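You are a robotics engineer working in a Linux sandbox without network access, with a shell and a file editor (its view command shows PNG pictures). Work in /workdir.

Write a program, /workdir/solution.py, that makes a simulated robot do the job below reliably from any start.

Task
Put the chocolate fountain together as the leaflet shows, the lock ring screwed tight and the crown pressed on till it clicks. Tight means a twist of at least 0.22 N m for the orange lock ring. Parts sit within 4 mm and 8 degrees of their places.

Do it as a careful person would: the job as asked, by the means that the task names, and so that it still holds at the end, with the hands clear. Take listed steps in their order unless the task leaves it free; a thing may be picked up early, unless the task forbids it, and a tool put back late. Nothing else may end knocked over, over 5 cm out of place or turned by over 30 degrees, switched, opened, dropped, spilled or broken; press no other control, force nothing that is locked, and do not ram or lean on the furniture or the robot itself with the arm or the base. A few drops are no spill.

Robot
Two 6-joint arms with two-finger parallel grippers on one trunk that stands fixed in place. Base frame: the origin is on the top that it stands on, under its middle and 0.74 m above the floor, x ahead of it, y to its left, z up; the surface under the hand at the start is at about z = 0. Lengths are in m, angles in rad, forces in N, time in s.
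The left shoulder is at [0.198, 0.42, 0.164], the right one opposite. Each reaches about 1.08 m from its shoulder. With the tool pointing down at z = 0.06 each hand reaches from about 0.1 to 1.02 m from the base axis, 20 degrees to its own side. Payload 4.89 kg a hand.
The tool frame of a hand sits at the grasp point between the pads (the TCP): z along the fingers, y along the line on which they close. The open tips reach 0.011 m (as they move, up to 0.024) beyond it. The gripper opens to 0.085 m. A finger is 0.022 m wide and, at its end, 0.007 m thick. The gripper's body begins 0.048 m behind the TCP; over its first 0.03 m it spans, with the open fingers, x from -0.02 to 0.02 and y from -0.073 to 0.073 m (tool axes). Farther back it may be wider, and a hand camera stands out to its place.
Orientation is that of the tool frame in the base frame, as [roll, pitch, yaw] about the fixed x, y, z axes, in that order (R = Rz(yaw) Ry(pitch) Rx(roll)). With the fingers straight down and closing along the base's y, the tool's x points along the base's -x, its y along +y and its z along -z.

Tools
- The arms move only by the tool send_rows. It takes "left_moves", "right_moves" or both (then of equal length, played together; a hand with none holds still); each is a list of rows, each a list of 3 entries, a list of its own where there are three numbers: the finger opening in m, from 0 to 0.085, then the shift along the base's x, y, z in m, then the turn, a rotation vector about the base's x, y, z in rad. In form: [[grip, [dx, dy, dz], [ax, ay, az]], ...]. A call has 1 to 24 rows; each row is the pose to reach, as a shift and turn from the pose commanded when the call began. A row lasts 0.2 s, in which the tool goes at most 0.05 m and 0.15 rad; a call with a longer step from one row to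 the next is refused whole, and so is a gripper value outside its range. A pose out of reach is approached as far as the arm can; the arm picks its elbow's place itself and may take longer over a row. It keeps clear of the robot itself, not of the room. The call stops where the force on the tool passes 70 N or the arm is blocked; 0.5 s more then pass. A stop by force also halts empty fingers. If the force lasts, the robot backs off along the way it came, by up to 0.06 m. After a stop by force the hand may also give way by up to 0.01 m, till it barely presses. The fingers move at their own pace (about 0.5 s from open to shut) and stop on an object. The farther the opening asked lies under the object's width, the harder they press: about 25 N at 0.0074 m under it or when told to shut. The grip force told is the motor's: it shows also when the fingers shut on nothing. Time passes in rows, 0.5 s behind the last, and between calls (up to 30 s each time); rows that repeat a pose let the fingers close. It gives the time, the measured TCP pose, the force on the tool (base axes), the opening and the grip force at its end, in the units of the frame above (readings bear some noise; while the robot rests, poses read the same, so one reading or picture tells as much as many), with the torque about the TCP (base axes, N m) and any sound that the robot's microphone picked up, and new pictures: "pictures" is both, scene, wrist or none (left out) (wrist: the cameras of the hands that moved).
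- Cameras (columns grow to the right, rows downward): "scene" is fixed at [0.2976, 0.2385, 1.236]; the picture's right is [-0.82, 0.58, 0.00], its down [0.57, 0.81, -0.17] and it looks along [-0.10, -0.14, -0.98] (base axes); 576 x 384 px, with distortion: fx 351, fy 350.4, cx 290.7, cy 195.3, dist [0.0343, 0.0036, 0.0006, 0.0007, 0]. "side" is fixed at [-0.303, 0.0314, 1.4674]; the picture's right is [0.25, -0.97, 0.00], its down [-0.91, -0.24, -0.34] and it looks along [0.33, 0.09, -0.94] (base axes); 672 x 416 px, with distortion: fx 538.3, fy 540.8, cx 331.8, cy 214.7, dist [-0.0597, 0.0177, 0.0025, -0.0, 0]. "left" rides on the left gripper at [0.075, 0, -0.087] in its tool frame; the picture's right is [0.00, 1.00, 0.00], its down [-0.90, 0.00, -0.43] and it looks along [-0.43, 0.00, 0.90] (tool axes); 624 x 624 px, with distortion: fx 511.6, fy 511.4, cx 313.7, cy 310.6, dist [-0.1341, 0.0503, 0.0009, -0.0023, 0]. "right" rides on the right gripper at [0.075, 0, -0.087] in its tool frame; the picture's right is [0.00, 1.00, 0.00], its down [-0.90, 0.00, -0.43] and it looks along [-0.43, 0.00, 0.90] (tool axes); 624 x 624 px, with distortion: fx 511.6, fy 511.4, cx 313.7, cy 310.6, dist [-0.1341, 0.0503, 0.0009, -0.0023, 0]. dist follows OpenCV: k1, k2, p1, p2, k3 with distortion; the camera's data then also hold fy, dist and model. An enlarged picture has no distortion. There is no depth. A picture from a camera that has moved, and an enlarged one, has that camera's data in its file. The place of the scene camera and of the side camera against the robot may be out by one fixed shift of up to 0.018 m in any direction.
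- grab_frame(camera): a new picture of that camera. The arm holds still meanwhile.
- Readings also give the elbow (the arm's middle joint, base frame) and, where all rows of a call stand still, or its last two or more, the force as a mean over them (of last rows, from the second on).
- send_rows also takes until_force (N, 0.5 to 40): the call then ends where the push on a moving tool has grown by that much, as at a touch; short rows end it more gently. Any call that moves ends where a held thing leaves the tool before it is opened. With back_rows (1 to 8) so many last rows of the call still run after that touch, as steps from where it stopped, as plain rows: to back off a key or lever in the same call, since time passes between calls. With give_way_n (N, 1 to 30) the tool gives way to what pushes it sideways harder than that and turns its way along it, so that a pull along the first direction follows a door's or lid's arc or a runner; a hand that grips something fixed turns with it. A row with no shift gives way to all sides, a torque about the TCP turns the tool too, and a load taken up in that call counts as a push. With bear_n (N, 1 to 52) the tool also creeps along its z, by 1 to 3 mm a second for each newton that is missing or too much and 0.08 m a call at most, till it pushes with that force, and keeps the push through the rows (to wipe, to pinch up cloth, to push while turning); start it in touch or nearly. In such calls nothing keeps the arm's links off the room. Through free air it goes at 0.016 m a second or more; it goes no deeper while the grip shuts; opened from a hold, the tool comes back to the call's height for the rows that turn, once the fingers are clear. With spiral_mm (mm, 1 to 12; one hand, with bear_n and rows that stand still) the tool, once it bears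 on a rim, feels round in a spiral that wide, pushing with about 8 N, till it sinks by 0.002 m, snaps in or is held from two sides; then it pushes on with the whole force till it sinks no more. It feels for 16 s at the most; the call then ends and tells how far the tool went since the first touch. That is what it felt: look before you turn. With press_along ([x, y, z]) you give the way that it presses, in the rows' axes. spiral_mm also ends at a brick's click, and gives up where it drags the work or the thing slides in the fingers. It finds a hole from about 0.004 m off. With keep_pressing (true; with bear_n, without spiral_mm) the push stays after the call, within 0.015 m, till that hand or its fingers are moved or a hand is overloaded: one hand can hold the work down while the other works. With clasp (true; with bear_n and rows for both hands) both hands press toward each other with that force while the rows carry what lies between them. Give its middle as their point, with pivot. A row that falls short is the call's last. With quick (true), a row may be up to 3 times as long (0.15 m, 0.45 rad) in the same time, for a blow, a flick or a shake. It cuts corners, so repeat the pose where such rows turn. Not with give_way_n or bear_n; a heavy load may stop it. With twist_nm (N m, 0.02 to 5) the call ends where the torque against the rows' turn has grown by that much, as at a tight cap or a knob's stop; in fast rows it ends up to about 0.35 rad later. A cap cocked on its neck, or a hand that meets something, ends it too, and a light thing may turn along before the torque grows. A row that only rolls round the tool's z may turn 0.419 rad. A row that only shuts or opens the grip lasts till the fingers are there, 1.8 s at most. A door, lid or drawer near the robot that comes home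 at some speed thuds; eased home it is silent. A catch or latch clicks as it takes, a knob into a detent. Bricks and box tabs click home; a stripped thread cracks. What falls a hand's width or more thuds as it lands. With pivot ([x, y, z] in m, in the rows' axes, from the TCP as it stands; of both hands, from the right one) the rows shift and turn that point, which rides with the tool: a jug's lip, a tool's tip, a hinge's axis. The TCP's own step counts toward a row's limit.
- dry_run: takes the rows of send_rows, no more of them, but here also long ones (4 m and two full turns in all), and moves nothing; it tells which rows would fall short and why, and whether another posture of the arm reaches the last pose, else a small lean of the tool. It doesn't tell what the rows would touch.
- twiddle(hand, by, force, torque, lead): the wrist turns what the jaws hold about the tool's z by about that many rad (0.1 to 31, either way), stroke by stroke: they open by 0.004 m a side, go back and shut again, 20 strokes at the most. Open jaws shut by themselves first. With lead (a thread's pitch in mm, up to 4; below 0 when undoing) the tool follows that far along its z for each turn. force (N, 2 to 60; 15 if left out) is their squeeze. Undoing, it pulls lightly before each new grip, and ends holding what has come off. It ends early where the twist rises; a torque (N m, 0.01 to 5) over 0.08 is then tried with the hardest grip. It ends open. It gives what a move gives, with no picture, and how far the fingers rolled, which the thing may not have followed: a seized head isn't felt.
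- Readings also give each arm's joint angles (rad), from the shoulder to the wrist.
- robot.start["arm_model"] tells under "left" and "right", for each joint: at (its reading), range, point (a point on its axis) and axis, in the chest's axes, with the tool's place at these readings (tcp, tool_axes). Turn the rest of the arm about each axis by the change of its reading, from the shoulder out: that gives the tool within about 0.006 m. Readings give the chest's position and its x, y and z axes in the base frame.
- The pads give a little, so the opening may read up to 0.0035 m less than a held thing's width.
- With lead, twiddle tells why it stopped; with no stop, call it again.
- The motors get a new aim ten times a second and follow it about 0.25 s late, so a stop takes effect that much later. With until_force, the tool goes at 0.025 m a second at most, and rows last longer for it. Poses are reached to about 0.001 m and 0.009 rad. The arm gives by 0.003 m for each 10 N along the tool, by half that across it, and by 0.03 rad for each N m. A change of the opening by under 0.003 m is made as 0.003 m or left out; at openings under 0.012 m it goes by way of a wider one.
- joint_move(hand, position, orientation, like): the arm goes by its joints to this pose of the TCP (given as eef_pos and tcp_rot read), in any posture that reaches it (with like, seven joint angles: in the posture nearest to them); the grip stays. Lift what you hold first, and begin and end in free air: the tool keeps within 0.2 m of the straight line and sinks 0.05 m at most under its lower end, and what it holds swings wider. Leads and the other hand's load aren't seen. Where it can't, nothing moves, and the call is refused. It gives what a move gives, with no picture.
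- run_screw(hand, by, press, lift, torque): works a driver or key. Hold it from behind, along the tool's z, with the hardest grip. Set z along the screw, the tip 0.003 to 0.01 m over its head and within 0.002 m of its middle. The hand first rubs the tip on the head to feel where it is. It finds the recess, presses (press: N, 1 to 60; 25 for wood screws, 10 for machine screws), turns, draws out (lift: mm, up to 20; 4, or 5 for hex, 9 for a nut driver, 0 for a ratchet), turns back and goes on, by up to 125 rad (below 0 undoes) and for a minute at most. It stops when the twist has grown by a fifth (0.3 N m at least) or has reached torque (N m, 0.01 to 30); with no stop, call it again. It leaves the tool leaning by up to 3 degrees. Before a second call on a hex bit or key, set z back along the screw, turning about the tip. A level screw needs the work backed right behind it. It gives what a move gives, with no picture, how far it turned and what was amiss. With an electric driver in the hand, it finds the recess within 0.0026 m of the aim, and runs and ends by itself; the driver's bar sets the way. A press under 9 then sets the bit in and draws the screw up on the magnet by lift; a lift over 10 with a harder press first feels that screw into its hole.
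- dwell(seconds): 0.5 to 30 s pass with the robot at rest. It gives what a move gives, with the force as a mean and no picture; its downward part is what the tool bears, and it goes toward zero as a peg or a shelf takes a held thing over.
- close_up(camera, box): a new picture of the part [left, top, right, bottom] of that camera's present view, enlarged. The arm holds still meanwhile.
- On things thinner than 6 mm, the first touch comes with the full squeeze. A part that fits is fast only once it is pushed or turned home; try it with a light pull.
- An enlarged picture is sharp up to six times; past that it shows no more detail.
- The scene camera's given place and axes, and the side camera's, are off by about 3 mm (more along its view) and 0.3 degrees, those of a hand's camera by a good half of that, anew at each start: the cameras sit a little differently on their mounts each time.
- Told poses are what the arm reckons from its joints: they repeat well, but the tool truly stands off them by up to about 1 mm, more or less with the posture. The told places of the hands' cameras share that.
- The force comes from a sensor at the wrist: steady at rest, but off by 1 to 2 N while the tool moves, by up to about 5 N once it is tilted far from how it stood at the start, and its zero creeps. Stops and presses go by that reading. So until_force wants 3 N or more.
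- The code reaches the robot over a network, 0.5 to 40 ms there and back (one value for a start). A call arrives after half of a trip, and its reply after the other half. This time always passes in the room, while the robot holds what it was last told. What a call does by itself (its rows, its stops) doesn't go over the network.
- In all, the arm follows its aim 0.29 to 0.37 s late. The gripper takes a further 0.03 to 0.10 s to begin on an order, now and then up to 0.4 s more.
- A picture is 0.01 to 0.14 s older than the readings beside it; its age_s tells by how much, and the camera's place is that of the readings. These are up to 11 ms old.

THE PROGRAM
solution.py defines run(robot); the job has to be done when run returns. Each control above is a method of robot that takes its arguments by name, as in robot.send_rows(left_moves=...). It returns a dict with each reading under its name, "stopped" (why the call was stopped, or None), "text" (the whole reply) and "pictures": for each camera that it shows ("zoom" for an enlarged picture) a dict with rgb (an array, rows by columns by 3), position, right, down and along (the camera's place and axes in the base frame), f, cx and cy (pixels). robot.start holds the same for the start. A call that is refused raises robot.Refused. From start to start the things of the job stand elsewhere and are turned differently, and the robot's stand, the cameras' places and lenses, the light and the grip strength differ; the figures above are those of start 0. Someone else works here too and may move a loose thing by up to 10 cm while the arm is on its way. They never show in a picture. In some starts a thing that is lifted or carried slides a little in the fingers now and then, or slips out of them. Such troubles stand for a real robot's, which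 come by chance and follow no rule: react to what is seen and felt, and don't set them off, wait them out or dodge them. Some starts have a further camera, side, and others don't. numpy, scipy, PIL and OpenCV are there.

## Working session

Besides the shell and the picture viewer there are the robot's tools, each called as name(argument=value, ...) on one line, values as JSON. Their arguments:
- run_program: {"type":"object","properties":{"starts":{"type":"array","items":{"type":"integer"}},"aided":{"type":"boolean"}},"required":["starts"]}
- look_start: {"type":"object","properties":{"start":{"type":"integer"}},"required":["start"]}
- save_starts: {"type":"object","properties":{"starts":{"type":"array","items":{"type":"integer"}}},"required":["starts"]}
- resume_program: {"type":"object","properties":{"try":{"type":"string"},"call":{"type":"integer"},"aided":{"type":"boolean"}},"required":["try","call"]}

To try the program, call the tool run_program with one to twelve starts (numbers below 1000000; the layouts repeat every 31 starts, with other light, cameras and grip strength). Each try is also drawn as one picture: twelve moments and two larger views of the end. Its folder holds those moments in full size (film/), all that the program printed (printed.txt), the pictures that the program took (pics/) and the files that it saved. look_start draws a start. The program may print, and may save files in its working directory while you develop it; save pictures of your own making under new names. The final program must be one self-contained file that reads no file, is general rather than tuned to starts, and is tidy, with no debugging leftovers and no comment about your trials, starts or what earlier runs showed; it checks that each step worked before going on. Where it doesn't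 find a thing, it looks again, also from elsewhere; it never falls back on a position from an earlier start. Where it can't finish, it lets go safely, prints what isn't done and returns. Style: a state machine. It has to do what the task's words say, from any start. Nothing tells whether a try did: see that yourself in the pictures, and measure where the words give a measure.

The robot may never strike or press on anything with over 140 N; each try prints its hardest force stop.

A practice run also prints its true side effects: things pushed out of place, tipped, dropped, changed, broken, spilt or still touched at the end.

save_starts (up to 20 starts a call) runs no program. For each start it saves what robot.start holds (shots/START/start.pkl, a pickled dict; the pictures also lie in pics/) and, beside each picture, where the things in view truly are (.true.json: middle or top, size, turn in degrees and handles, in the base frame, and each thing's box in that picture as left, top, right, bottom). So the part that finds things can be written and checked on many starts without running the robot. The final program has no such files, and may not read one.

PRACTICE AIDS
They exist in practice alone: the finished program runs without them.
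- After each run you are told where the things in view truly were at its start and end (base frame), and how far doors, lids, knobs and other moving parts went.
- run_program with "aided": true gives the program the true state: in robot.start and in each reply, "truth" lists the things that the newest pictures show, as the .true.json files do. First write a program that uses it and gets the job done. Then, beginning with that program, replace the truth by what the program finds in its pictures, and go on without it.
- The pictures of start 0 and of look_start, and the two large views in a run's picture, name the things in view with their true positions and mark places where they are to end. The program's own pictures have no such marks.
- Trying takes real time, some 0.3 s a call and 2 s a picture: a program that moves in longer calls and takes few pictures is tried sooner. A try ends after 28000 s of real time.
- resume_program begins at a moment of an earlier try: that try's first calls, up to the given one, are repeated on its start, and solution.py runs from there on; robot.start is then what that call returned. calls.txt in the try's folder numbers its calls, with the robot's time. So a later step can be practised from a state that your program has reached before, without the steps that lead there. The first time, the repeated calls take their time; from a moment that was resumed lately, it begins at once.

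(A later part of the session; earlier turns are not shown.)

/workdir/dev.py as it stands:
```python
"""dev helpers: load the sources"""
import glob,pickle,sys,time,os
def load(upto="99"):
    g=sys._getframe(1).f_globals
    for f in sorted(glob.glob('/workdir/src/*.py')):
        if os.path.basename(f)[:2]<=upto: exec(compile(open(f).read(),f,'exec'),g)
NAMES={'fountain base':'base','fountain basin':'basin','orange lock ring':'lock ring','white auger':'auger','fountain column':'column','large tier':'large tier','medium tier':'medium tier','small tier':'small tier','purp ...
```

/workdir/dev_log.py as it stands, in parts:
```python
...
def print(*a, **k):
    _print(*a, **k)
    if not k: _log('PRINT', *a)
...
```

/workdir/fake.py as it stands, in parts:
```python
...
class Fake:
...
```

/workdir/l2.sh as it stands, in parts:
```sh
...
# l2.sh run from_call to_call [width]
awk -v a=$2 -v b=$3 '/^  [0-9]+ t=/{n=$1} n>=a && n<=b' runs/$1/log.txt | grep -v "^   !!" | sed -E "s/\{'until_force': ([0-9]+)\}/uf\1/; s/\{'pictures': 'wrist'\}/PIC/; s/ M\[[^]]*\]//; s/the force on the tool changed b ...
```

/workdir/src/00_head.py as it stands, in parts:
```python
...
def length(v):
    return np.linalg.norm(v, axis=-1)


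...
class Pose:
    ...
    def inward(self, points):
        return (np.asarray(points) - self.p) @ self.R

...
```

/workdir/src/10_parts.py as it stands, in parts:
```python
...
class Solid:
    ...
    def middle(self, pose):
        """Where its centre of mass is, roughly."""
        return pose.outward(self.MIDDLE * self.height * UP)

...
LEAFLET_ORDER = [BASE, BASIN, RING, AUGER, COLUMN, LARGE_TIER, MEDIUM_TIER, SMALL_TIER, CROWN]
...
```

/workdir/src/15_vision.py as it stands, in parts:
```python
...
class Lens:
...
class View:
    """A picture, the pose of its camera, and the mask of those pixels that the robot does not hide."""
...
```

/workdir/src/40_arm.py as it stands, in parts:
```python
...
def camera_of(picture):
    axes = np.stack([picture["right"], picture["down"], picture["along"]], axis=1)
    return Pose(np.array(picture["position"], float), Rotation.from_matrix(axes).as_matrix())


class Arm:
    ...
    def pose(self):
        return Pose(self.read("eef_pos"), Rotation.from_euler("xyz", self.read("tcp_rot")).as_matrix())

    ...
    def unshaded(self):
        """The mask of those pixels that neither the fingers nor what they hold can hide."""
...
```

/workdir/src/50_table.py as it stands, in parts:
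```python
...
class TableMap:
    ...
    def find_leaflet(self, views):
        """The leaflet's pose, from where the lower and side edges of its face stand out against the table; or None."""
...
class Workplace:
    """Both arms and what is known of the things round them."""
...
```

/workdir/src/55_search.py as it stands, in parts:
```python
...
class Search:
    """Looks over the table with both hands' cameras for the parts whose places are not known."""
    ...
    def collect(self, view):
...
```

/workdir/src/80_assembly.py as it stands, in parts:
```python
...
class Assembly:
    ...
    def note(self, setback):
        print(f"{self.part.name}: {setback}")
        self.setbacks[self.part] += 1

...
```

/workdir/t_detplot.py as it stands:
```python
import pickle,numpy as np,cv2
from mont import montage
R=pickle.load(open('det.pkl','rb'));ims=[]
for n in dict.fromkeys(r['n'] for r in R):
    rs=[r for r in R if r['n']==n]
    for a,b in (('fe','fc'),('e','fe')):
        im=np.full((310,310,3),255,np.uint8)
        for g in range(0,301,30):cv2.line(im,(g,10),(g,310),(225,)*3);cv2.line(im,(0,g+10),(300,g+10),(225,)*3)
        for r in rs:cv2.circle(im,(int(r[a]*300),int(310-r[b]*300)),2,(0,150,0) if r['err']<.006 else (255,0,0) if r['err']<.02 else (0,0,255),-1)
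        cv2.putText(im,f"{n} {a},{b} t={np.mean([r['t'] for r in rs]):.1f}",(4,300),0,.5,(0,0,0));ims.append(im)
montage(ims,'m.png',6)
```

```bash
cd /workdir && for s in 1 13; do grep -E "^   places" runs/026_start$s/log.txt | head -1 | cut -c1-420; python3 -c "
import pickle
A=pickle.load(open('allT.pkl','rb'))[$s]
for n in ('white auger','drying block','leaflet','milk pan'): print(n,A.get(n))"; done; sed -n 1,40p runs/026_start1/log.txt | cut -c1-200; cat src/15_vision.py
```

```text
   places {'lock ring': [196, 549, 0], 'medium tier': [364, -345, 0], 'basin': [343, 343, 0], 'auger': [538, 56, 8], 'large tier': [210, -120, 0], 'column': [256, -236, 0], 'base': [236, 95, 0], 'crown': [78, 236, 0], 'small tier': [64, -277, 0]} leaflet (array([0.55, 0.15, 0.  ]), array([ 1.  , -0.07])) bounds [[-1.0, -0.77], [0.78, 0.79]]
white auger {'name': 'white auger', 'centre': [0.479, -0.062, 0.082], 'size': [0.016, 0.016, 0.151], 'yaw': -86.0, 'tilt': 0, 'foot_top_z': [0.006, 0.157]}
drying block {'name': 'drying block', 'centre': [0.476, -0.026, 0.015], 'size': [0.13, 0.06, 0.03], 'yaw': -86.0, 'tilt': 0, 'foot_top_z': [0.0, 0.03], 'box': [-10, 86, 90, 176]}
leaflet {'name': 'leaflet', 'centre': [0.643, 0.143, 0.133], 'size': [0.42, 0.193, 0.265], 'yaw': -95.0, 'tilt': 0, 'foot_top_z': [0.0, 0.265], 'box': [-11, 197, 530, 630]}
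milk pan {'name': 'milk pan', 'centre': [0.63, -0.46, 0.049], 'size': [0.288, 0.145, 0.098], 'yaw': -90.0, 'tilt': 0, 'foot_top_z': [0.0, 0.098], 'handles': [[0.634, -0.545, 0.076]]}
   places {'large tier': [228, -102, 0], 'lock ring': [122, 261, 0], 'medium tier': [494, -270, 0], 'basin': [264, 531, 0], 'auger': [603, 232, 2], 'small tier': [144, -266, 0], 'column': [279, 305, 0], 'base': [300, 127, 0], 'crown': [473, 204, 0]} leaflet (array([0.6 , 0.02, 0.  ]), array([1., 0.])) bounds [[-1.0, -0.72], [0.83, 0.84]]
white auger {'name': 'white auger', 'centre': [0.54, 0.023, 0.082], 'size': [0.016, 0.016, 0.151], 'yaw': -53.0, 'tilt': 0, 'foot_top_z': [0.006, 0.157], 'box': [-12, 226, 41, 275]}
drying block {'name': 'drying block', 'centre': [0.519, 0.052, 0.015], 'size': [0.13, 0.06, 0.03], 'yaw': -53.0, 'tilt': 0, 'foot_top_z': [0.0, 0.03], 'box': [-12, 119, 158, 278]}
leaflet {'name': 'leaflet', 'centre': [0.698, 0.025, 0.133], 'size': [0.42, 0.193, 0.265], 'yaw': -90.0, 'tilt': 0, 'foot_top_z': [0.0, 0.265], 'box': [-13, 288, 297, 636]}
milk pan {'name': 'milk pan', 'centre': [0.68, -0.41, 0.049], 'size': [0.288, 0.145, 0.098], 'yaw': -90.0, 'tilt': 0, 'foot_top_z': [0.0, 0.098], 'handles': [[0.683, -0.495, 0.076]]}
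== survey basin t=0 call=0 cpu=0 
  1 t=3.4  l13 [85,[-95.1,176.8,260.0]]  -> [417.2,406.7,600.7] [-3.14,0.0,-2.792] F[0.1,-1.1,0.3] M[0.18,0.02,-0.01] w0.0851 g0.0  
  2 t=6.3  r11 [85,[-123.1,-248.3,103.3]]  -> [483.0,-552.9,408.5] [3.14,0.0,2.53] F[0.4,0.5,-0.7] M[-0.05,0.04,0.0] w0.0851 g0.0  
  3 t=10.5  r15 [85,[-193.5,421.1,50.0]]  -> [289.5,-131.6,458.3] [-3.137,-0.223,-2.356] F[0.8,-0.1,-1.0] M[0.04,0.12,-0.05] w0.0851 g0.1  
  4 t=11.3  r1 [85,[0.0,0.0,0.0]] {'pictures': 'wrist'} -> [289.9,-131.7,458.3] [-3.14,-0.224,-2.356] F[0.7,0.0,-0.9] M[0.02,0.1,-0.05] w0.0851 g0.0  
  5 t=21.5  l10 [85,[-128.6,121.7,-144.2]]  -> [288.1,528.5,457.1] [3.142,-0.222,-2.36] F[-0.5,0.3,-0.2] M[-0.04,-0.07,0.02] w0.0851 g0.0  
  6 t=22.3  l1 [85,[0.0,0.0,0.0]] {'pictures': 'wrist'} -> [288.0,528.6,456.8] [3.142,-0.22,-2.361] F[-0.6,0.0,0.0] M[0.0,-0.08,0.03] w0.0851 g0.1  
  7 t=32.0  r11 [85,[149.6,-330.1,0.2]]  -> [438.7,-461.6,458.8] [3.141,-0.211,-2.358] F[0.7,1.6,-1.3] M[-0.24,0.14,-0.02] w0.0851 g0.1  
  8 t=32.9  r1 [85,[0.0,0.0,0.0]] {'pictures': 'wrist'} -> [438.7,-461.2,458.9] [-3.138,-0.213,-2.358] F[0.4,1.2,-1.2] M[-0.17,0.09,-0.02] w0.0851 g0.0  
  9 t=45.1  r17 [85,[-187.8,515.6,-9.4]]  -> [251.0,54.2,449.3] [3.137,0.125,-1.569] F[0.2,-0.3,0.2] M[0.06,-0.01,0.0] w0.0851 g0.1  
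  10 t=46.0  r1 [85,[0.0,0.0,0.0]] {'pictures': 'wrist'} -> [251.3,54.0,449.3] [3.137,0.127,-1.571] F[0.1,-0.5,0.1] M[0.09,-0.01,-0.01] w0.0851 g0.0  
  11 t=58.0  l16 [85,[-67.1,-230.2,5.1]]  -> [220.7,298.5,461.5] [-3.07,-0.044,2.22] F[-0.4,0.3,-0.4] M[-0.03,-0.03,0.0] w0.0851 g0.0  
  12 t=61.9  l16 [85,[-138.8,-53.7,-188.7]]  -> [82.0,244.4,272.7] [-3.137,0.033,1.044] F[-0.5,0.4,0.2] M[-0.05,-0.07,0.02] w0.0851 g0.1  
  13 t=62.7  l1 [85,[0.0,0.0,0.0]] {'pictures': 'wrist'} -> [82.2,244.4,273.0] [-3.138,0.033,1.046] F[-0.6,0.3,0.3] M[-0.02,-0.08,0.01] w0.0851 g0.1  
   fit#0 locate_resting crown e=0.98 c=0.62 d=0.33 p=[ 78.3 235.8  -0. ] moved=[ 1.6  0.4 -0. ] lean=0.0 true_err [ 0.3  0.8 -0. ] tilt 0
  14 t=66.2  r13 [85,[219.7,-98.6,-206.2]]  -> [471.3,-44.9,243.5] [-3.138,0.23,-1.569] F[-0.4,-0.3,0.4] M[0.02,-0.07,0.0] w0.0851 g0.0  
  15 t=67.0  r1 [85,[0.0,0.0,0.0]] {'pictures': 'wrist'} -> [471.3,-44.8,243.8] [-3.138,0.23,-1.569] F[-0.4,-0.4,0.2] M[0.03,-0.07,0.0] w0.0851 g0.1  
   fit#1 locate_resting small tier e=0.28 c=0.00 d=0.43 p=[458.1   5.5   0. ] moved=[-12.    0.3   0. ] lean=0.0 true_err [396.1 280.5   0. ] tilt 0
  16 t=72.5  r20 [85,[-115.7,-124.3,205.7]]  -> [355.3,-169.3,448.8] [3.141,0.133,-0.002] F[0.9,0.3,0.1] M[-0.03,0.12,-0.04] w0.0851 g0.1  
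  17 t=73.3  r1 [85,[0.0,0.0,0.0]] {'pictures': 'wrist'} -> [355.4,-169.2,448.8] [3.14,0.133,-0.004] F[0.9,0.2,0.2] M[-0.01,0.12,-0.04] w0.0851 g0.0  
   places {'lock ring': [196, 549, 0], 'medium tier': [364, -345, 0], 'basin': [343, 343, 0], 'auger': [538, 56, 8], 'large tier': [210, -120, 0], 'column': [256, -236, 0], 'base': [236, 95, 0], 'crow
== choose basin t=73.3 call=17 cpu=34 
  18 t=92.0  r19 [85,[120.4,-230.8,-0.9]]  -> [475.9,-399.9,448.0] [3.08,0.007,-2.06] F[0.6,0.0,-0.6] M[-0.02,0.08,-0.01] w0.0851 g0.0  
  19 t=96.4  r19 [85,[-41.5,-257.8,-39.4]]  -> [434.6,-658.0,408.5] [3.134,-0.004,2.265] F[0.4,-0.4,0.4] M[0.05,0.02,-0.01] w0.0851 g0.0  
  20 t=99.7  l13 [85,[139.4,-148.9,-82.4]]  -> [221.6,95.9,190.8] [-3.141,0.124,0.002] F[-1.2,-0.4,0.5] M[0.07,-0.17,0.01] w0.0851 g0.1  
  21 t=100.6  l1 [85,[0.0,0.0,0.0]] {'pictures': 'wrist'} -> [221.7,95.8,190.7] [-3.141,0.122,0.002] F[-0.9,-0.6,0.4] M[0.1,-0.13,0.0] w0.0851 g0.1  
   fit#2 match_fountain fountain e=0.82 c=0.84 d=0.23 p=[239.1  96.1   0.2] moved=[3.6 0.8 0.3] lean=0.0 true_err [1.1 1.1 0.2] tilt 0
  22 t=104.8  l17 [85,[13.6,-14.4,84.7]]  -> [235.5,81.9,275.2] [-3.142,-0.016,1.571] F[-0.3,-0.5,-0.3] M[0.06,-0.04,0.02] w0.0851 g0.1  
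  23 t=105.6  l1 [85,[0.0,0.0,0.0]] {'pictures': 'wrist'} -> [235.5,81.8,275.0] [-3.142,-0.016,1.571] F[-0.3,-0.1,-0.3] M[0.01,-0.04,0.01] w0.0851 g0.0  
   fit#3 match_fountain fountain e=0.78 c=0.76 d=0.49 p=[237.9  96.5   0.6] moved=[2.4 1.2 0.7] lean=0.0 true_err [-0.1  1.5  0.6] tilt 0
  24 t=109.8  l17 [85,[13.9,13.3,-84.4]]  -> [249.7,95.0,191.1] [3.138,0.128,3.138] F[0.4,0.0,1.0] M[0.02,0.08,0.01] w0.0851 g0.0  
  25 t=110.7  l1 [85,[0.0,0.0,0.0]] {'pictures': 'wrist'} -> [249.7,95.1,191.0] [3.14,0.128,3.138] F[0.3,0.0,1.0] M[0.01,0.06,0.0] w0.0851 g0.0  
   fit#4 match_fountain fountain e=0.77 c=0.87 d=0.23 p=[237.   95.2   0.3] moved=[ 1.5 -0.1  0.4] lean=0.0 true_err [-1.   0.2  0.3] tilt 0
  26 t=115.0  l17 [85,[-14.0,14.1,84.4]]  -> [235.3,108.6,274.7] [3.138,-0.016,-1.573] F[-0.3,-0.3,0.4] M[0.06,-0.05,0.01] w0.0851 g0.0  
  27 t=115.8  l1 [85,[0.0,0.0,0.0]] {'pictures': 'wrist'} -> [235.3,108.6,274.7] [3.138,-0.016,-1.573] F[-0.4,-0.4,0.3] M[0.07,-0.07,0.01] w0.0851 g0.1  
   fit#5 match_fountain fountain e=0.80 c=0.90 d=0.48 p=[238.4  94.5   0.6] moved=[ 2.9 -0.8  0.6] lean=0.0 true_err [ 0.4 -0.5  0.6] tilt 0
   calibrated left [0.49 0.62 0.78] [-0.4 -0.5 -0.1] [ 74.8   0.7 -88.7] base [238.1  95.6   0. ]
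== approach basin t=115.8 call=27 cpu=48 left tilt -9 gap 0.012 at [0.343 0.34  0.031] spot None
  28 t=120.1  l17 [72,[87.2,126.7,-0.1]]  -> [322.5,236.1,274.9] [3.06,0.007,2.913] F[0.1,-0.7,0.5] M[0.09,0.0,0.01] w0.0725 g0.1  
  29 t=124.1  l17 [72,[20.8,103.6,-159.2]]  -> [343.0,339.6,116.5] [-3.139,-0.155,1.569] F[-0.9,-1.2,0.7] M[0.15,-0.13,-0.01] w0.0725 g0.2  


# ------------------------------------------------------------------------------------------------------ seeing

FOUND = 0.85                # the least merit of a match that is taken for real from close by


class Lens:
    def __init__(self, picture):
        self.focal = np.array([picture["f"], picture.get("fy", picture["f"])])
        self.centre = np.array([picture["cx"], picture["cy"]])
        self.distortion = np.array(picture.get("dist", np.zeros(5)), float)
        self.shape = picture["rgb"].shape[:2]

    def project(self, points):
        """The pixels (column, row) of points in the camera's axes."""
        x, y = np.moveaxis(np.clip(points[..., :2] / np.maximum(points[..., 2:], 1e-6), -1.3, 1.3), -1, 0)
        k1, k2, p1, p2, k3 = self.distortion
        r2 = x * x + y * y
        stretch = 1 + r2 * (k1 + r2 * (k2 + r2 * k3))
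        bent = [x * stretch + 2 * p1 * x * y + p2 * (r2 + 2 * x * x), y * stretch + 2 * p2 * x * y + p1 * (r2 + 2 * y * y)]
        return np.stack(bent, axis=-1) * self.focal + self.centre

    def rays(self, pixels):
        """Directions, in the camera's axes, that these pixels look along."""
        rays = np.ones((len(pixels), 3))
        rays[:, :2] = 0
        for _ in range(8):
            rays[:, :2] += (pixels - self.project(rays)) / self.focal
        return unit(rays)


def nearest(pixels, shape):
    """The rows and columns of the nearest pixels; beyond the picture's border, those at the border."""
    return tuple(np.clip(pixels[..., 1 - i] + 0.5, 0, shape[i] - 1).astype(int) for i in (0, 1))


def pick(image, pixels):
    return image[nearest(pixels, image.shape)]


def colour_masks(rgb):
    """Which pixels have which colour. The green table serves as the reference for the camera's tint."""
    light = np.log(cv2.GaussianBlur(rgb.astype(np.float32), (0, 0), 1.2) + 6)
    red, blue = light[..., 0] - light[..., 1], light[..., 2] - light[..., 1]
    table = (red < -0.11) & (blue < 0.02) & (blue > red - 0.02)
    level = light[..., 1] - (np.median(light[table][:, 1]) if table.sum() > 500 else 4.5)
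    orange = (red > 0.55) & (blue < -0.3)
    purple = (blue > 0.3) & (red > -0.1)
    plain = ~(table | orange | purple)
    return {"table": table & (level > -1.0), "orange": orange, "purple": purple, "dark": plain & (level < -0.1),
            "steel": plain & (level > -0.45), "white": plain & (level > -0.1) & (red < 0.3) & (blue > -0.36)}


@dataclass
class Match:
    """Where a solid was seen, and which share of its edges and of its faces looked as they should."""
    pose: Pose
    edges: float = 0.0
    colour: float = 0.0
    doubt: float = np.inf       # how far its place may be off

    @property
    def merit(self):
        return self.edges + 0.5 * self.colour

    @property
    def confirms(self):
        """Is it good enough for a thing that was expected about there?"""
        return self.merit > FOUND or self.edges > 0.6

    def unless(self, other, lead):
        """This match, unless the edges of the other one are better by more than the lead."""
        return other if other.edges > self.edges + lead else self


def merit_of(match):
    return match.merit


class View:
    """A picture, the pose of its camera, and the mask of those pixels that the robot does not hide."""

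    WAYS = 8
    EDGE = 0.03

    def __init__(self, lens, camera, rgb, clear):
        self.lens, self.camera, self.rgb, self.clear = lens, camera, rgb, clear
        self.colours = colour_masks(rgb)
        self.light = cv2.GaussianBlur(np.log(rgb.astype(np.float32) + 20), (0, 0), 0.8)

    def project(self, points):
        return self.lens.project(self.camera.inward(points))

    def pixel_size(self, point):
        return length(point - self.camera.p) / self.lens.focal[0]

    @cached_property
    def reduced(self):
        """The same view with a third of the pixels each way."""
        rgb, hidden = (cv2.resize(image, None, fx=1 / 3, fy=1 / 3, interpolation=cv2.INTER_AREA)
                       for image in (self.rgb, 255 * (~self.clear).astype(np.uint8)))
        (f, fy), (cx, cy) = self.lens.focal / 3, (self.lens.centre - 1) / 3
        lens = Lens({"rgb": rgb, "f": f, "fy": fy, "cx": cx, "cy": cy, "dist": self.lens.distortion})
        return View(lens, self.camera, rgb, hidden == 0)

    @cached_property
    def edge_maps(self):
        """For each way that an edge may face: near 1 close to such an edge, near 0 on plain or busy ground."""
        by_column, by_row = (cv2.Sobel(self.light, cv2.CV_32F, *order, scale=1 / 8) for order in ((1, 0), (0, 1)))
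        angles = np.pi * np.arange(self.WAYS, dtype=np.float32) / self.WAYS
        slopes = np.array([length(by_column * np.cos(a) + by_row * np.sin(a)) for a in angles])
        edges = np.clip((slopes - 1.6 * np.roll(slopes, self.WAYS // 2, axis=0) - 0.01) / (1.5 * self.EDGE), 0, 1)
        spread = np.array([cv2.dilate(edge, np.ones((3, 3))) for edge in edges])
        return (spread - 0.6 * np.roll(spread, self.WAYS // 2, axis=0)) * self.clear

    def _outline(self, solid, pose, spacing):
        """Edge points, some pixels apart, and the ways across them in the picture."""
        count = np.clip(0.126 / (spacing * self.pixel_size(pose.p)), 16, 480 / spacing)
        points, tangents = solid.outline(pose.inward(self.camera.p), count)
        points = pose.outward(points)
        along = unit(self.project(points + 0.2 * MM * tangents @ pose.R.T) - self.project(points))
        return points, along[:, ::-1] * [-1, 1]

    def search(self, solid, colour, pose, shifts):
        """The best match of the solid at this pose, moved by one of the shifts."""
        points, across = self._outline(solid, pose, 10)
        ways = np.round(np.arctan2(across[:, 1], across[:, 0]) * self.WAYS / np.pi).astype(int) % self.WAYS
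        pixels = self.project(points + shifts[:, None])
        rows, columns = nearest(pixels, self.clear.shape)
        edges = self._share(self.edge_maps[ways, rows, columns], self.clear[rows, columns])
        best = np.argsort(-edges)[:12]
        colours = self._colour_contrast(solid, colour, pose, points, shifts[best])
        choice = np.argmax(edges[best] + 0.5 * colours)
        return Match(pose.shifted(shifts[best[choice]]), edges[best[choice]], colours[choice])

    @staticmethod
    def _share(good, shown):
        """The good share of what shows. It counts for less where little shows."""
        return (good * shown).sum(axis=-1) / np.maximum(shown.sum(axis=-1), 0.35 * shown.shape[-1] + 1)

    def _colour_contrast(self, solid, colour, pose, outline, shifts):
        """The share of the solid's faces that has the colour, less the share of its surroundings that has it."""
        faces = self.project(pose.outward(solid.surface(pose.inward(self.camera.p))) + shifts[:, None])
        hull = cv2.convexHull(self.project(outline).astype(np.float32))[:, 0]
        hull = np.vstack([hull, hull[:1]])
        gone = np.r_[0, np.cumsum(length(np.diff(hull, axis=0)))]
        rim = np.column_stack([np.interp(np.arange(40) * gone[-1] / 40, gone, side) for side in hull.T])
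        rim += 6 * unit(np.roll(rim, -1, axis=0) - np.roll(rim, 1, axis=0))[:, ::-1] * [1, -1]
        around = rim + (self.project(pose.p + shifts) - self.project(pose.p))[:, None]
        inside, outside = (self._share(pick(self.colours[colour], pixels), pick(self.clear, pixels))
                           for pixels in (faces, around))
        return inside - outside

    def _edge_offsets(self, pixels, across, reach):
        """How far the nearest clear edge lies from each pixel, and how clear it is (0 to 1)."""
        steps = np.arange(-reach - 1, reach + 1.1, 0.5)
        lines = (pixels[:, None] + steps[:, None] * across[:, None]).astype(np.float32)
        light = cv2.remap(self.light, lines, None, cv2.INTER_LINEAR, borderMode=cv2.BORDER_REPLICATE)
        slope = length(light[:, 2:] - light[:, :-2])
        before, here, after = slope[:, :-2], slope[:, 1:-1], slope[:, 2:]
        merit = np.sqrt(here) * ((here >= before) & (here > after)) * np.exp(-(steps[2:-2] / reach) ** 2)
        best = np.arange(len(pixels)), merit.argmax(axis=1)
        vertex = 0.25 * (after - before)[best] / np.maximum((2 * here - before - after)[best], 1e-6)
        strength = np.clip(here[best] / self.EDGE - 0.6, 0, 1) * (merit[best] > 0)
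        return steps[2:-2][best[1]] + np.clip(vertex, -0.25, 0.25), strength

    def fit(self, solid, colour, pose, shifts, turns=(), pivot=0.0):
        """Lay the solid's outline on the picture's edges.

        The solid is free to move along the shifts, and to turn by the turns about the point of its axis at the
        height pivot. The length of each of these vectors tells how much is to be expected.
        """
        shifts, turns = np.reshape(shifts, (-1, 3)), np.reshape(turns, (-1, 3))
        gone = np.zeros(len(shifts) + len(turns))
        for reach in (5, 4, 3, 2, 2, 2):
            points, across = self._outline(solid, pose, 4)
            pixels = self.project(points)
            shown = pick(self.clear, pixels)
            if shown.sum() < 20:
                return Match(pose)
            offsets, strength = self._edge_offsets(pixels, across, reach)
            hinge = pose.outward(pivot * UP)
            motions = [shift + 0 * points for shift in shifts] + [np.cross(axis, points - hinge) for axis in turns]
            effects = np.stack([dot(self.project(points + 0.01 * m) - pixels, across) * 100 for m in motions], axis=1)
            step = 0 * gone
            for _ in range(4):
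                misses = offsets - effects @ step
                weights = 0.3 * shown * strength / (1 + (misses / (0.3 * reach)) ** 2)
                firmness = effects.T @ (weights[:, None] * effects) + np.eye(len(gone))
                step = np.linalg.solve(firmness, effects.T @ (weights * offsets) - gone)
            gone += step
            spin = turn(step[len(shifts):] @ turns)
            pose = Pose(hinge + spin @ (pose.p - hinge) + step[:len(shifts)] @ shifts, spin @ pose.R)
        spread = shifts.T @ np.linalg.inv(firmness)[:len(shifts), :len(shifts)] @ shifts
        return Match(pose, self._share(strength * (np.abs(misses) < 1), shown),
                     self._colour_contrast(solid, colour, pose, points, np.zeros((1, 3)))[0], np.sqrt(np.trace(spread)))

    def scan(self, part, rest, cells):
        """Matches, the best first, of a part that rests on one of the table's cells as it does at the origin."""
        mark = rest.outward(0.8 * part.solid.height * UP)
        reach = int(0.7 * min(part.solid.radius, 0.03) / self.pixel_size(cells.mean(axis=0) + mark)) + 5
        coloured = cv2.blur((self.colours[part.colour] & self.clear).astype(np.float32), (2 * reach + 1,) * 2) > 0.1
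        cells = cells[pick(coloured & self.clear, self.project(cells + mark))]
        tiles = np.round(cells / 0.06)
        matches = []
        for tile in np.unique(tiles, axis=0):
            inside = cells[np.all(tiles == tile, axis=1)]
            middle = inside.mean(axis=0)
            shifts = (inside[:, None] - middle + square(0.005, 0.0025)).reshape(-1, 3)
            matches.append(self.search(part.solid, part.colour, rest.shifted(middle), shifts))
        return sorted(matches, key=merit_of, reverse=True)

    def scan_lying(self, part, cells):
        """Matches, the best first, of a slender part that lies on one of the table's cells."""
        solid, coloured = part.solid, self.colours[part.colour] & self.clear
        middles = cells + 0.8 * solid.radius * UP
        middles = middles[pick(coloured, self.project(middles))]
        streaks = []
        for heading in circle(72)[:36] if len(middles) else ():
            line = middles[:, None] + np.linspace(-0.42, 0.42, 7)[:, None] * solid.height * heading
            on, left, right = (pick(coloured, self.project(line + side * np.cross(UP, heading))).mean(axis=1)
                               for side in (0, solid.radius + 0.008, -solid.radius - 0.008))
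            merits = on - np.maximum(left, right)
            streaks.append((merits.max(), flat(middles[merits.argmax()]), heading))
        streaks.sort(key=lambda streak: -streak[0])
        matches = [self.search(solid, part.colour, solid.lying(way).shifted(middle), square(0.024, 0.002))
                   for merit, middle, heading in streaks[:8] if merit > 0.5 for way in (heading, -heading)]
        return sorted(matches, key=merit_of, reverse=True)

    def locate(self, solid, colour, poses, shifts, turns=(), pivot=0.0, reach=0.012):
        """Search round the poses along the first two of the shifts, then fit the best match."""
        coarse = self.reduced if self.pixel_size(poses[0].p) < 0.8 * MM else self
        steps = square(reach, 1.3 * coarse.pixel_size(poses[0].p))[:, :2] @ unit(np.array(shifts[:2]))
        match = max((coarse.search(solid, colour, pose, steps) for pose in poses), key=merit_of)
        for view in (coarse, self if solid.ripple < 2 * self.pixel_size(poses[0].p) else coarse):
            match = view.fit(solid, colour, match.pose, shifts, turns, pivot)
        return match

    def locate_resting(self, part, pose):
        """A loose part that rests in about this pose. A slender one may lean in its hole, or be propped up."""
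        solid, spot = part.solid, flat(part.solid.middle(pose))
        sliding, middle = np.diag([3, 3, 0.2]) * MM, solid.MIDDLE * solid.height

        def locate(poses, *freedom, **options):
            return self.locate(solid, part.colour, poses, *freedom, pivot=middle, **options)

        if pose.stands:
            plain = max((locate([Pose(spot + floor * UP)], sliding) for floor in part.floors), key=merit_of)
            if not solid.slender or plain.pose.p[2] < BLOCK_FLOOR / 2:
                return plain
            axes = [unit(UP + slope) for slope in square(0.105, 0.03) if length(slope) < 0.11]
            poses = [Pose.along(spot + (BLOCK_FLOOR + middle) * UP - middle * axis, axis) for axis in axes]
            return plain.unless(locate(poses, sliding, 0.02 * np.eye(3)[:2]), 0.05)
        if not pose.lies:
            return locate([solid.upside_down.shifted(spot)], sliding)
        step = min(4 * MM / solid.height, 0.1)
        headings = [turn(angle * UP) @ unit(flat(pose.axis)) for angle in np.arange(-3, 4) * step]
        poses = [solid.lying(way).shifted(spot) for way in headings]
        unmoved = locate(poses[3:4], 0.7 * sliding, [0.5 * step * UP], reach=MM)
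        plain = unmoved.unless(locate(poses, sliding, [step * UP]), 0.05)
        if not solid.slender:
            return plain
        poses = [solid.tipped(way, dip).shifted(spot) for way in headings[1::2] for dip in np.arange(-7, 8) * 0.06]
        askew = locate(poses, 3 * MM * np.eye(3), [step * UP, 0.04 * np.cross(UP, headings[3])])
        return plain.unless(askew, 0.12) if abs(askew.pose.lean - plain.pose.lean) > 0.05 else plain
```

```bash
cd /workdir && cat t_det.py; ls data; cat fake.py | head -60; cat dev_survey.py
```

```text
from dev import *;load('50')
from multiprocessing import Pool
cv2.setNumThreads(1)
P={p.name:p for p in LEAFLET_ORDER}
def mkview(o):
    pic=o['reply']['pictures'][o['arm']]
    return View(Lens(pic),Pose(*o['camera']),pic['rgb'],np.unpackbits(o['clear']).reshape(624,624)>0)
def one(f):
    out,T=pickle.load(open(f,'rb'));TT={NAMES[k]:v for k,v in T.items() if k in NAMES};tm=TableMap();R=[]
    for k,o in enumerate(out):
        v=mkview(o);tm.note(v);cells=tm.points[(length(tm.points-v.camera.p)<SIGHT)&(tm.points[...,0]>-.03)&(tm.points[...,0]<.66)&(abs(tm.points[...,1]-.05)<.7)]
        for n,p in P.items():
            t0=time.time();c=np.array(TT[n]['centre']);ms=v.scan(p,Pose(np.array([0,0,.006*(n=='auger')])),cells)[:4]
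            for m in ms:
                f_=v.fit(p.solid,p.colour,m.pose,np.diag([3,3,2])*MM)
                R.append(dict(f=f,k=k,n=n,err=length(f_.pose.p[:2]-c[:2]),e=m.edges,c=m.colour,fe=f_.edges,fc=f_.colour,p=f_.pose.p,d=f_.doubt,t=time.time()-t0))
    L=tm.find_leaflet();l=T['leaflet'];print(f,'leaflet',L and (L.outward([.0965,0,0])[:2]-l['centre'][:2]).round(3),L and round(np.degrees(np.arctan2(L.R[1,0],L.R[0,0]))-l['yaw']-90),flush=True)
    return R
if __name__=='__main__':
    t0=time.time();R=sum(Pool(2).map(one,sorted(glob.glob('data/survey_*.pkl'))),[]);pickle.dump(R,open('det.pkl','wb'));print(time.time()-t0)
    os.system('python3 t_detplot.py')
close1.pkl
survey_62.pkl
survey_65.pkl
survey_66.pkl
survey_72.pkl
survey_74.pkl
survey_79.pkl
survey_80.pkl
survey_83.pkl
survey_86.pkl
survey_88.pkl
survey_89.pkl
survey_91.pkl
"""kinematics-only stand-in for the robot (dev): moves exactly, checks the row limits"""
import numpy as np,pickle,copy
from scipy.spatial.transform import Rotation as Rot
class Fake:
    class Refused(Exception): pass
    def __init__(s,start,Kin):
        s.start=pickle.load(open(f'/workdir/shots/{start}/start.pkl','rb'));s.r=dict(s.start);s.t=0;s.calls=0
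        s.K={h:Kin(s.start['arm_model'][h]) for h in('left','right')}
    def send_rows(s,left_moves=None,right_moves=None,**kw):
        h='left' if left_moves else 'right';rows=left_moves or right_moves;assert 1<=len(rows)<=24
        d=np.array([[0,0,0]]+[r[1] for r in rows]);w=Rot.from_rotvec([[0,0,0]]+[r[2] for r in rows])
        assert np.linalg.norm(np.diff(d,axis=0),axis=1).max()<=.05 and (w[1:]*w[:-1].inv()).magnitude().max()<=.15,(np.linalg.norm(np.diff(d,axis=0),axis=1).max(),(w[1:]*w[:-1].inv()).magnitude().max())
        r=s.r=dict(s.r);p=np.array(r[h+'_eef_pos'])+d;R=w*Rot.from_euler('xyz',r[h+'_tcp_rot'])
        q=s.K[h].solve(p,R.as_matrix())
        if np.isnan(q[1:]).any(): print('   FAKE: NaN rows',np.isnan(q[:,0]).astype(int))
        r[h+'_eef_pos']=p[-1].tolist();r[h+'_tcp_rot']=R[-1].as_euler('xyz').tolist();r[h+'_joint angles']=np.insert(q[-1],2,0).tolist()
        r[h+'_grip_width']=rows[-1][0];r['stopped']=None;s.t+=.2*len(rows)+.5;r['time']=s.t;s.calls+=1
        if kw.get('pictures'): r=s.grab_frame(h)
        return r
    def grab_frame(s,camera):
        r=dict(s.r);pic=dict(s.start['pictures'][camera]);pic['rgb']=np.full((624,624,3),(70,110,95),np.uint8);r['pictures']={camera:pic};return r


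def run(robot):
    import pickle, time
    w = Workplace(robot)
    for arm in w.arms + w.arms[:1]:
        try:
            w.park(arm)
        except Setback as e:
            print('park', e)
    x, y, _ = np.moveaxis(w.table.points, -1, 0)
    region = 1.0 * ((x > 0) & (x < 0.62) & (y > -0.55) & (y < 0.72)) + 0.15 * ((x > -0.05) & (x < 0.8) & (y > -0.65) & (y < 0.95))
    out = []
    for k in range(6):
        t0 = time.time()
        view = w.overlook(region * ~w.table.seen)
        w.update_bounds()
        arm = min(w.arms, key=lambda a: length(a.pose.p - view.camera.p))
        print(k, arm.name, 't', arm.reply['time'], arm.pose.p.round(2), 'unseen %.3f' % ((region * ~w.table.seen).sum() / region.sum()), w.bounds.round(2).tolist(), 'real %.1f' % (time.time() - t0))
        m = arm.pose.relate(camera_of(arm.reply['pictures'][arm.name])); print('   mount', (m.p*1e3).round(2), (rotvec_of(m.R @ arm.mount.R.T)*1e3).round(2), (arm.mount.p*1e3).round(2))
        out.append(dict(arm=arm.name, reply=arm.reply, clear=np.packbits(view.clear), camera=(view.camera.p, view.camera.R), other=w.other(arm).joints))
    print(w.table.find_leaflet())
    if hasattr(robot, 'calls'): return
    pickle.dump(out, open('survey.pkl', 'wb'))
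```

```bash
cd /workdir && ls runs | tr '\n' ' '; ls runs/026_start1 runs/026_start1/pics | head -30; cat runs/026_start1/pics/$(ls runs/026_start1/pics | grep json | head -1) | head -c 900; cat t_leaf.py
```

```text
003_start0 004_start9 005_start9 006_start15 007_start15 008_start15 009_start15 010_start9 013_start0 014_start0 015_start1 015_start7 016_start62 016_start65 016_start66 016_start72 016_start74 016_start79 016_start80 016_start83 016_start86 016_start88 016_start89 016_start91 017_start15 018_start1 018_start10 018_start18 018_start21 018_start26 018_start29 019_start29 020_start124 020_start127 020_start132 020_start134 020_start135 020_start140 020_start141 020_start148 020_start151 020_start154 020_start26 020_start29 021_start15 022_start124 022_start135 022_start140 022_start141 022_start151 022_start154 022_start163 022_start166 022_start171 022_start172 022_start185 022_start26 023_start1 023_start2 023_start3 023_start4 023_start5 023_start6 024_start1 024_start2 024_start3 024_start4 024_start5 024_start6 024_start7 024_start9 025_start1 026_start1 026_start13 026_start2 026_start3 026_start4 026_start5 026_start7 026_start9 runs/026_start1:
calls.txt
film
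film.png
fits.pkl
log.txt
pics
printed.txt
solution.py

runs/026_start1/pics:
000_left.json
000_left.png
000_right.json
000_right.png
000_scene.json
000_scene.png
000_side.json
000_side.png
005_right.json
005_right.png
009_left.json
009_left.png
012_right.json
012_right.png
015_right.json
015_right.png
019_left.json
019_left.png
022_right.json
{"position": [0.4363, 0.2305, 0.4298], "right": [-0.0019, 1.0, 0.0022], "down": [0.9026, 0.0007, 0.4305], "along": [0.4305, 0.0028, -0.9026], "f": 511.6, "cx": 313.7, "cy": 310.6, "fy": 511.4, "dist": [-0.1341, 0.0503, 0.0009, -0.0023, 0], "model": "radial", "age_s": 0.035}from dev import *;load('50')
from multiprocessing import Pool
cv2.setNumThreads(1)
def mkview(o):
    pic=o['reply']['pictures'][o['arm']]
    return View(Lens(pic),Pose(*o['camera']),pic['rgb'],np.unpackbits(o['clear']).reshape(624,624)>0)
def one(f):
    out,T=pickle.load(open(f,'rb'));tm=TableMap();V=[];l=T['leaflet'];r=f
    for k,o in enumerate(out):
        v=mkview(o);tm.note(v);V.append(v);t0=time.time()
        L=tm.find_leaflet(V)
        r+=f"\n   {k} {L and ((L.outward([.0965,0,0])[:2]-l['centre'][:2])*1000).round()} {L and round(np.degrees(np.arctan2(L.R[1,0],L.R[0,0]))-l['yaw']-90,1)} t={time.time()-t0:.1f}"
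    print(r.replace('\n','|'),flush=True)
if __name__=='__main__':
    Pool(2).map(one,sorted(glob.glob('data/survey_*.pkl')))
```

```bash
cd /workdir && cat > t_surv.py <<'EOF'
"""replay Search.collect on the first four survey pictures of runs: best true and best false offer of each part"""
from dev import *;load('55')
import json,re,fake
from PIL import Image
from multiprocessing import Pool
cv2.setNumThreads(1)
A=pickle.load(open('allT.pkl','rb'))
def one(run):
    k=int(run.split('start')[1])%31;T={NAMES[n]:t for n,t in A[k].items() if n in NAMES}
    w=Workplace(fake.Fake(k,Kinematics));S=Search(w);V=[]
    for f in [f for f in sorted(glob.glob(f'runs/{run}/pics/*.json')) if '/000_' not in f and 'true' not in f][:4]:
        pic=json.load(open(f));pic['rgb']=np.array(Image.open(f[:-4]+'png').convert('RGB'));arm=w.arms['right' in f.split('/')[-1]]
        arm.lens=Lens(pic);v=View(arm.lens,camera_of(pic),pic['rgb'],arm.unshaded());w.table.note(v);V.append(v);S.collect(v)
    L=w.table.find_leaflet(V);out=[]
    for part,m in S.offers:
        mid=part.solid.middle(m.pose)
        if part.name not in T: continue
        err=length(mid[:2]-T[part.name]['centre'][:2])
        out.append(dict(run=run,n=part.name,true=err<.025,merit=m.merit,e=m.edges,c=m.colour,lean=m.pose.lean,mid=mid,leaf=None if L is None else L.inward(mid)))
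    return out
if __name__=='__main__':
    runs=[r for p in sys.argv[1:] for r in sorted(os.listdir('runs')) if r.startswith(p)]
    R=sum(Pool(2).map(one,runs,1),[]);pickle.dump(R,open('det.pkl','wb'))
    for run in runs:
        s=run
        for p in LEAFLET_ORDER:
            r=[x for x in R if x['run']==run and x['n']==p.name]
            t=max([x['merit'] for x in r if x['true']],default=0);f=max([x for x in r if not x['true']],key=lambda x:x['merit'],default=None)
            if t<1.0 or f and f['merit']>min(.95,t-.15): s+=f" | {p.name} true {t:.2f}"+(f" false {f['merit']:.2f} e{f['e']:.2f} lean{np.degrees(f['lean']):.0f} {f['mid'][:2].round(2)} leaf {None if f['leaf'] is None else f['leaf'][:2].round(3)}" if f and f['merit']>.7 else '')
        print(s)
EOF
OMP_NUM_THREADS=1 timeout 560 python3 t_surv.py 026 022
```

```text
026_start1 | auger true 0.97 false 1.29 e0.85 lean90 [ 0.53 -0.01] leaf [-0.008 -0.159] | small tier true 0.00 false 0.82 e0.55 lean0 [0.47 0.01] leaf [-0.071 -0.148]
026_start13 | auger true 0.96 false 1.27 e0.83 lean72 [0.67 0.24] leaf None
026_start2
026_start3 | auger true 1.35 false 0.98 e0.66 lean90 [ 0.06 -0.18] leaf [-0.528 -0.077]
026_start4
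026_start5 | auger true 1.35 false 1.07 e0.64 lean6 [0.19 0.3 ] leaf [-0.344  0.398]
026_start7 | auger true 1.43 false 1.03 e0.69 lean90 [ 0.52 -0.12] leaf [ 0.003 -0.124]
026_start9 | column true 1.36 false 1.04 e0.54 lean95 [ 0.5  -0.09] leaf [-0.105 -0.313]
022_start124 | auger true 1.37 false 1.07 e0.63 lean6 [ 0.55 -0.06] leaf [-0.007 -0.192] | column true 0.98 false 0.91 e0.57 lean5 [0.24 0.16] leaf [-0.298  0.06 ]
022_start135 | lock ring true 0.59
022_start140 | auger true 1.34 false 1.24 e0.89 lean90 [ 0.59 -0.06] leaf [-0.002 -0.021]
022_start141 | lock ring true 0.00 | auger true 1.34 false 1.01 e0.69 lean90 [-0.07  0.1 ] leaf [-0.626  0.148] | column true 0.93 false 0.86 e0.45 lean0 [0.38 0.14] leaf [-0.181  0.048]
022_start151 | auger true 1.24 false 1.25 e0.82 lean7 [0.36 0.31] leaf [-0.15   0.301]
022_start154 | auger true 1.36 false 0.98 e0.73 lean4 [0.38 0.41] leaf [-0.172  0.2  ]
022_start163 | auger true 1.25 false 0.99 e0.70 lean5 [ 0.33 -0.28] leaf [-0.32  -0.452]
022_start166 | crown true 0.93
022_start171 | auger true 1.37 false 1.02 e0.61 lean4 [0.45 0.09] leaf [-0.165  0.093]
022_start172 | lock ring true 0.00 | auger true 1.17 false 1.02 e0.63 lean0 [0.76 0.42] leaf [0.26  0.196]
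022_start185
022_start26 | auger true 1.25 false 0.97 e0.70 lean7 [ 0.19 -0.24] leaf [-0.396 -0.342] | column true 1.17 false 0.97 e0.61 lean6 [0.23 0.15] leaf [-0.32   0.038]
```

```bash
cd /workdir && for r in runs/01[89]_* runs/02[0-6]_*; do n=$(grep -E "^PRINT" $r/log.txt | grep -vE "fitted,|put together|injected" | sed -E 's/^PRINT //; s/the (left|right) arm was stopped: //' | cut -c1-42 | sort | uniq -c | awk '{c=$1;$1="";printf "%sx%s;",$0,c}'); [ -n "$n" ] && echo "$(basename $r):$n"; done | cut -c1-260
```

```text
018_start1: column: it has movedx1; column: it stuck 6 mm above its seatx1;
018_start18: column: stopped in row 7 (right hand): thex1;
018_start21: column: it is not where it wasx2;
018_start26: lock ring: it is not where it wasx1; lock ring: no arm can bring the lock ringx8;
018_start29: auger: it stuck 3 mm above its seatx2; basin: it is not where it wasx1; basin: the fingers touched something on thx1; column: it has movedx2;
020_start124: Not done: column, large tier, medium tier,x1; column: the right camera does not see thex11;
020_start134: medium tier: it is not where it wasx1;
020_start135: Not done: crownx1; auger: it is not where it wasx7; crown: it can't be made out in the handx12;
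020_start140: Not done: auger, column, large tier, mediux1; auger: it is not where it wasx11;
020_start141: Not done: crownx1; basin: stopped in row 6 (left hand): the hx1; crown: it can't be made out in the handx12; small tier: it is not where it wasx1; small tier: stopped in row 5 (left hand):x1;
020_start148: auger: it is not where it wasx1;
020_start151: Not done: auger, column, large tier, mediux1; auger: it is not where it wasx11;
020_start154: Not done: large tier, medium tier, small tx1; basin: stopped in row 6 (left hand): the hx1; large tier: can't find the large tierx4; large tier: it does not sit in its placex1; large tier: it is not on the fountainx5; large tier: it is not where 
020_start26: Not done: large tier, medium tier, small tx1; large tier: it is not where it wasx1; large tier: no arm can bring it to the foux10;
022_start135: lock ring: it is not where it wasx1;
022_start140: large tier: it is not where it wasx1;
022_start141: basin: it is not where it wasx1; column: stopped in row 5 (right hand): thex1; column: stopped in row 7 (left hand): thex1;
022_start151: small tier: it is not where it wasx2;
022_start154: medium tier: stopped in row 7 (left hand):x1;
022_start166: Not done: crownx1; crown: can't find the crownx10; crown: stopped in row 5 (left hand): the hx1;
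022_start171: medium tier: stopped in row 6 (right hand)x1;
022_start172: basin: stopped in row 5 (left hand): the hx1; medium tier: it is not where it wasx1;
022_start185: basin: stopped in row 7 (left hand): the hx1; column: it is not on the fountainx1; column: stopped in row 8 (left hand): thex1;
024_start1: Not done: lock ring, auger, column, largex1; lock ring: it is not where it wasx1; lock ring: the left arm fell short of itsx11;
024_start2: Not done: auger, column, large tier, mediux1; auger: it can't be made out in the handx6; auger: it is not where it wasx1; auger: stopped in row 5 (left hand): the fx2; auger: the left arm fell short of its aimx1; lock ring: it is tight above its se
024_start3: Not done: auger, column, large tier, mediux1; auger: it has movedx7; auger: it is not where it wasx2; auger: the left arm fell short of its aimx1;
024_start4: Not done: column, large tier, medium tier,x1; auger: it can't be made out in the handx1; auger: the left arm fell short of its aimx5; column: the fingers touched something on tx10;
024_start5: Not done: large tier, medium tier, small tx1; auger: it has movedx2; auger: no camera gets to where it is needex1; auger: the fingers shut to 15 mmx1; column: stopped in row 7 (left hand): thex1; large tier: it is not where it wasx1; large tier: th
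024_start6: auger: the fingers touched something on thx1;
024_start7: Not done: auger, column, large tier, mediux1; auger: it can't be made out in the handx9; auger: it is not where it wasx2; lock ring: it is tight above its seatx1;
024_start9: Not done: auger, column, large tier, mediux1; auger: no arm can bring it to the fountainx10;
026_start1: auger: no arm can bring it to the fountainx1; auger: stopped in row 5 (right hand): thex1;
026_start13: Not done: auger, column, large tier, mediux1; auger: no arm can bring it to the fountainx10;
026_start2: Not done: auger, column, large tier, mediux1; auger: it is not where it wasx1; auger: no arm can bring it to the fountainx9;
026_start3: Not done: auger, column, large tier, mediux1; auger: it has movedx1; auger: stopped in row 10 (left hand): thex1; auger: stopped in row 5 (left hand): the hx1; auger: stopped in row 7 (left hand): the hx1; auger: the fingers touched something on th
026_start4: Not done: auger, column, large tier, mediux1; auger: can't find the augerx1; auger: no arm can bring it to the fountainx9; basin: it is not where it wasx1;
026_start5: Not done: auger, column, large tier, mediux1; auger: no arm can bring it to the fountainx10; basin: it stuck 37 mm above its seatx1; basin: stopped in row 6 (left hand): the hx1;
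026_start7: Not done: auger, column, large tier, mediux1; auger: the fingers touched something on thx10;
026_start9: basin: it is not where it wasx1; basin: the fingers touched something on thx1; medium tier: it is not where it wasx1;grep: runs/019_start29/log.txt: No such file or directory
grep: runs/021_start15/log.txt: No such file or directory
grep: runs/025_start1/log.txt: No such file or directory
```

```bash
cd /workdir && awk '/^== .* auger/{on=1} on' runs/026_start3/log.txt | grep -vE "^   (places|!!)" | sed -E "s/ M\[[^]]*\]//; s/\{'pictures': 'wrist'\}/PIC/; s/\{'until_force': ([0-9]+)\}/uf\1/; s/ call=[0-9]+ cpu=[0-9]+//; s/ +/ /g" | grep -B7 -A1 "left the tool" | cut -c1-200 | head -70
```

```text
== reach auger t=301.0 
 93 t=303.0 l5 [34,[0.6,-0.9,-53.2]] -> [487.8,-217.7,60.6] [-3.14,0.518,2.002] F[0.1,0.3,0.6] w0.0341 g0.0 
 94 t=305.5 l9 [34,[0.3,0.0,-32.1]] uf5 -> [487.8,-217.6,27.8] [-3.138,0.529,2.002] F[-0.4,0.1,1.3] w0.0341 g0.0 
 95 t=306.3 l1 [34,[0.0,0.0,0.0]] PIC -> [487.8,-217.6,28.0] [-3.138,0.529,2.002] F[-0.2,0.4,0.9] w0.0341 g0.1 
 fit#28 locate_resting auger e=0.77 c=0.33 d=0.41 p=[ 551.3 -355.3 7.9] moved=[ 0.5 -0.2 0. ] lean=90.0 true_err [ 1.8 -0.9 -0.1] tilt 90
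== grasp auger t=306.3 
 96 t=308.1 l2 [0,[0.0,0.0,0.0]] -> [487.8,-217.6,28.0] [-3.138,0.529,2.002] F[-0.2,0.6,0.9] w0.01 g40.9 
 97 t=309.8 l7 [0,[0.0,0.0,35.0]] -> [487.9,-217.6,59.2] [-3.138,0.529,2.002] F[-0.3,-0.2,0.8] w0.0 g33.3 stopped in row 7 (left hand): the held thing left the tool; the commanded pose is now the meas
PRINT auger: the left arm was stopped: stopped in row 7 (left hand): the held thing left the tool; the commanded pose is now the measured one
== recover auger t=309.8 
--
 109 t=334.8 l1 [34,[0.0,0.0,0.0]] PIC -> [488.5,-215.8,28.1] [-3.141,0.522,1.988] F[0.1,0.5,0.9] w0.0341 g0.0 
 fit#32 locate_resting auger e=0.77 c=0.33 d=0.41 p=[ 549.5 -354.4 7.9] moved=[0.2 0.3 0. ] lean=90.0 true_err [ 1.1 -0.6 -0.1] tilt 90
== grasp auger t=334.8 
 110 t=336.6 l2 [0,[0.0,0.0,0.0]] -> [488.5,-215.7,28.0] [-3.141,0.522,1.988] F[0.0,-0.1,0.7] w0.0096 g41.3 
 111 t=338.7 l7 [0,[0.0,0.0,35.0]] -> [488.4,-215.9,63.1] [-3.141,0.522,1.988] F[0.2,0.4,0.3] w0.0096 g41.1 
 112 t=340.4 l5 [0,[0.1,0.2,49.9]] -> [488.2,-215.9,113.3] [-3.141,0.522,1.988] F[-0.4,0.4,0.0] w0.0096 g40.5 
== carry auger t=340.4 
 113 t=343.5 l18 [0,[-28.5,176.5,150.3]] -> [395.9,-182.6,62.2] [-2.775,-0.292,2.489] F[1.7,0.2,1.0] w0.0 g32.9 stopped in row 10 (left hand): the held thing left the tool; the commanded pose is now t
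PRINT auger: the left arm was stopped: stopped in row 10 (left hand): the held thing left the tool; the commanded pose is now the measured one
== recover auger t=343.5 
--
 123 t=367.3 l5 [34,[-1.4,-0.4,-53.4]] -> [406.6,-206.8,60.2] [3.14,-0.525,0.433] F[-1.1,-0.2,0.0] w0.0341 g0.1 
 124 t=369.8 l9 [34,[-0.2,-0.0,-31.7]] uf5 -> [406.4,-206.7,29.1] [3.14,-0.525,0.433] F[0.0,-0.3,0.4] w0.0341 g0.1 
 125 t=370.6 l1 [34,[0.0,0.0,0.0]] PIC -> [406.4,-206.7,29.1] [3.14,-0.525,0.433] F[-0.1,-0.5,0.3] w0.0341 g0.0 
 fit#36 locate_resting auger e=0.69 c=0.94 d=0.20 p=[ 543.5 -143.7 7.9] moved=[-0.1 0.1 0. ] lean=90.0 true_err [-0.9 -0.2 -0.1] tilt 90
== grasp auger t=370.6 
 126 t=372.4 l2 [0,[0.0,0.0,0.0]] -> [406.4,-206.8,29.1] [3.14,-0.525,0.433] F[-0.1,-0.5,0.2] w0.01 g40.8 
 127 t=374.4 l7 [0,[0.0,0.0,35.0]] -> [406.6,-206.6,63.5] [3.14,-0.525,0.433] F[-1.3,-0.9,-0.5] w0.01 g40.7 
 128 t=375.9 l5 [0,[-0.2,-0.2,50.6]] -> [406.1,-206.6,114.5] [3.14,-0.525,0.433] F[-0.9,-0.6,-0.3] w0.0 g33.2 stopped in row 5 (left hand): the held thing left the tool; the commanded pose is now the 
PRINT auger: the left arm was stopped: stopped in row 5 (left hand): the held thing left the tool; the commanded pose is now the measured one
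== recover auger t=375.9 
```

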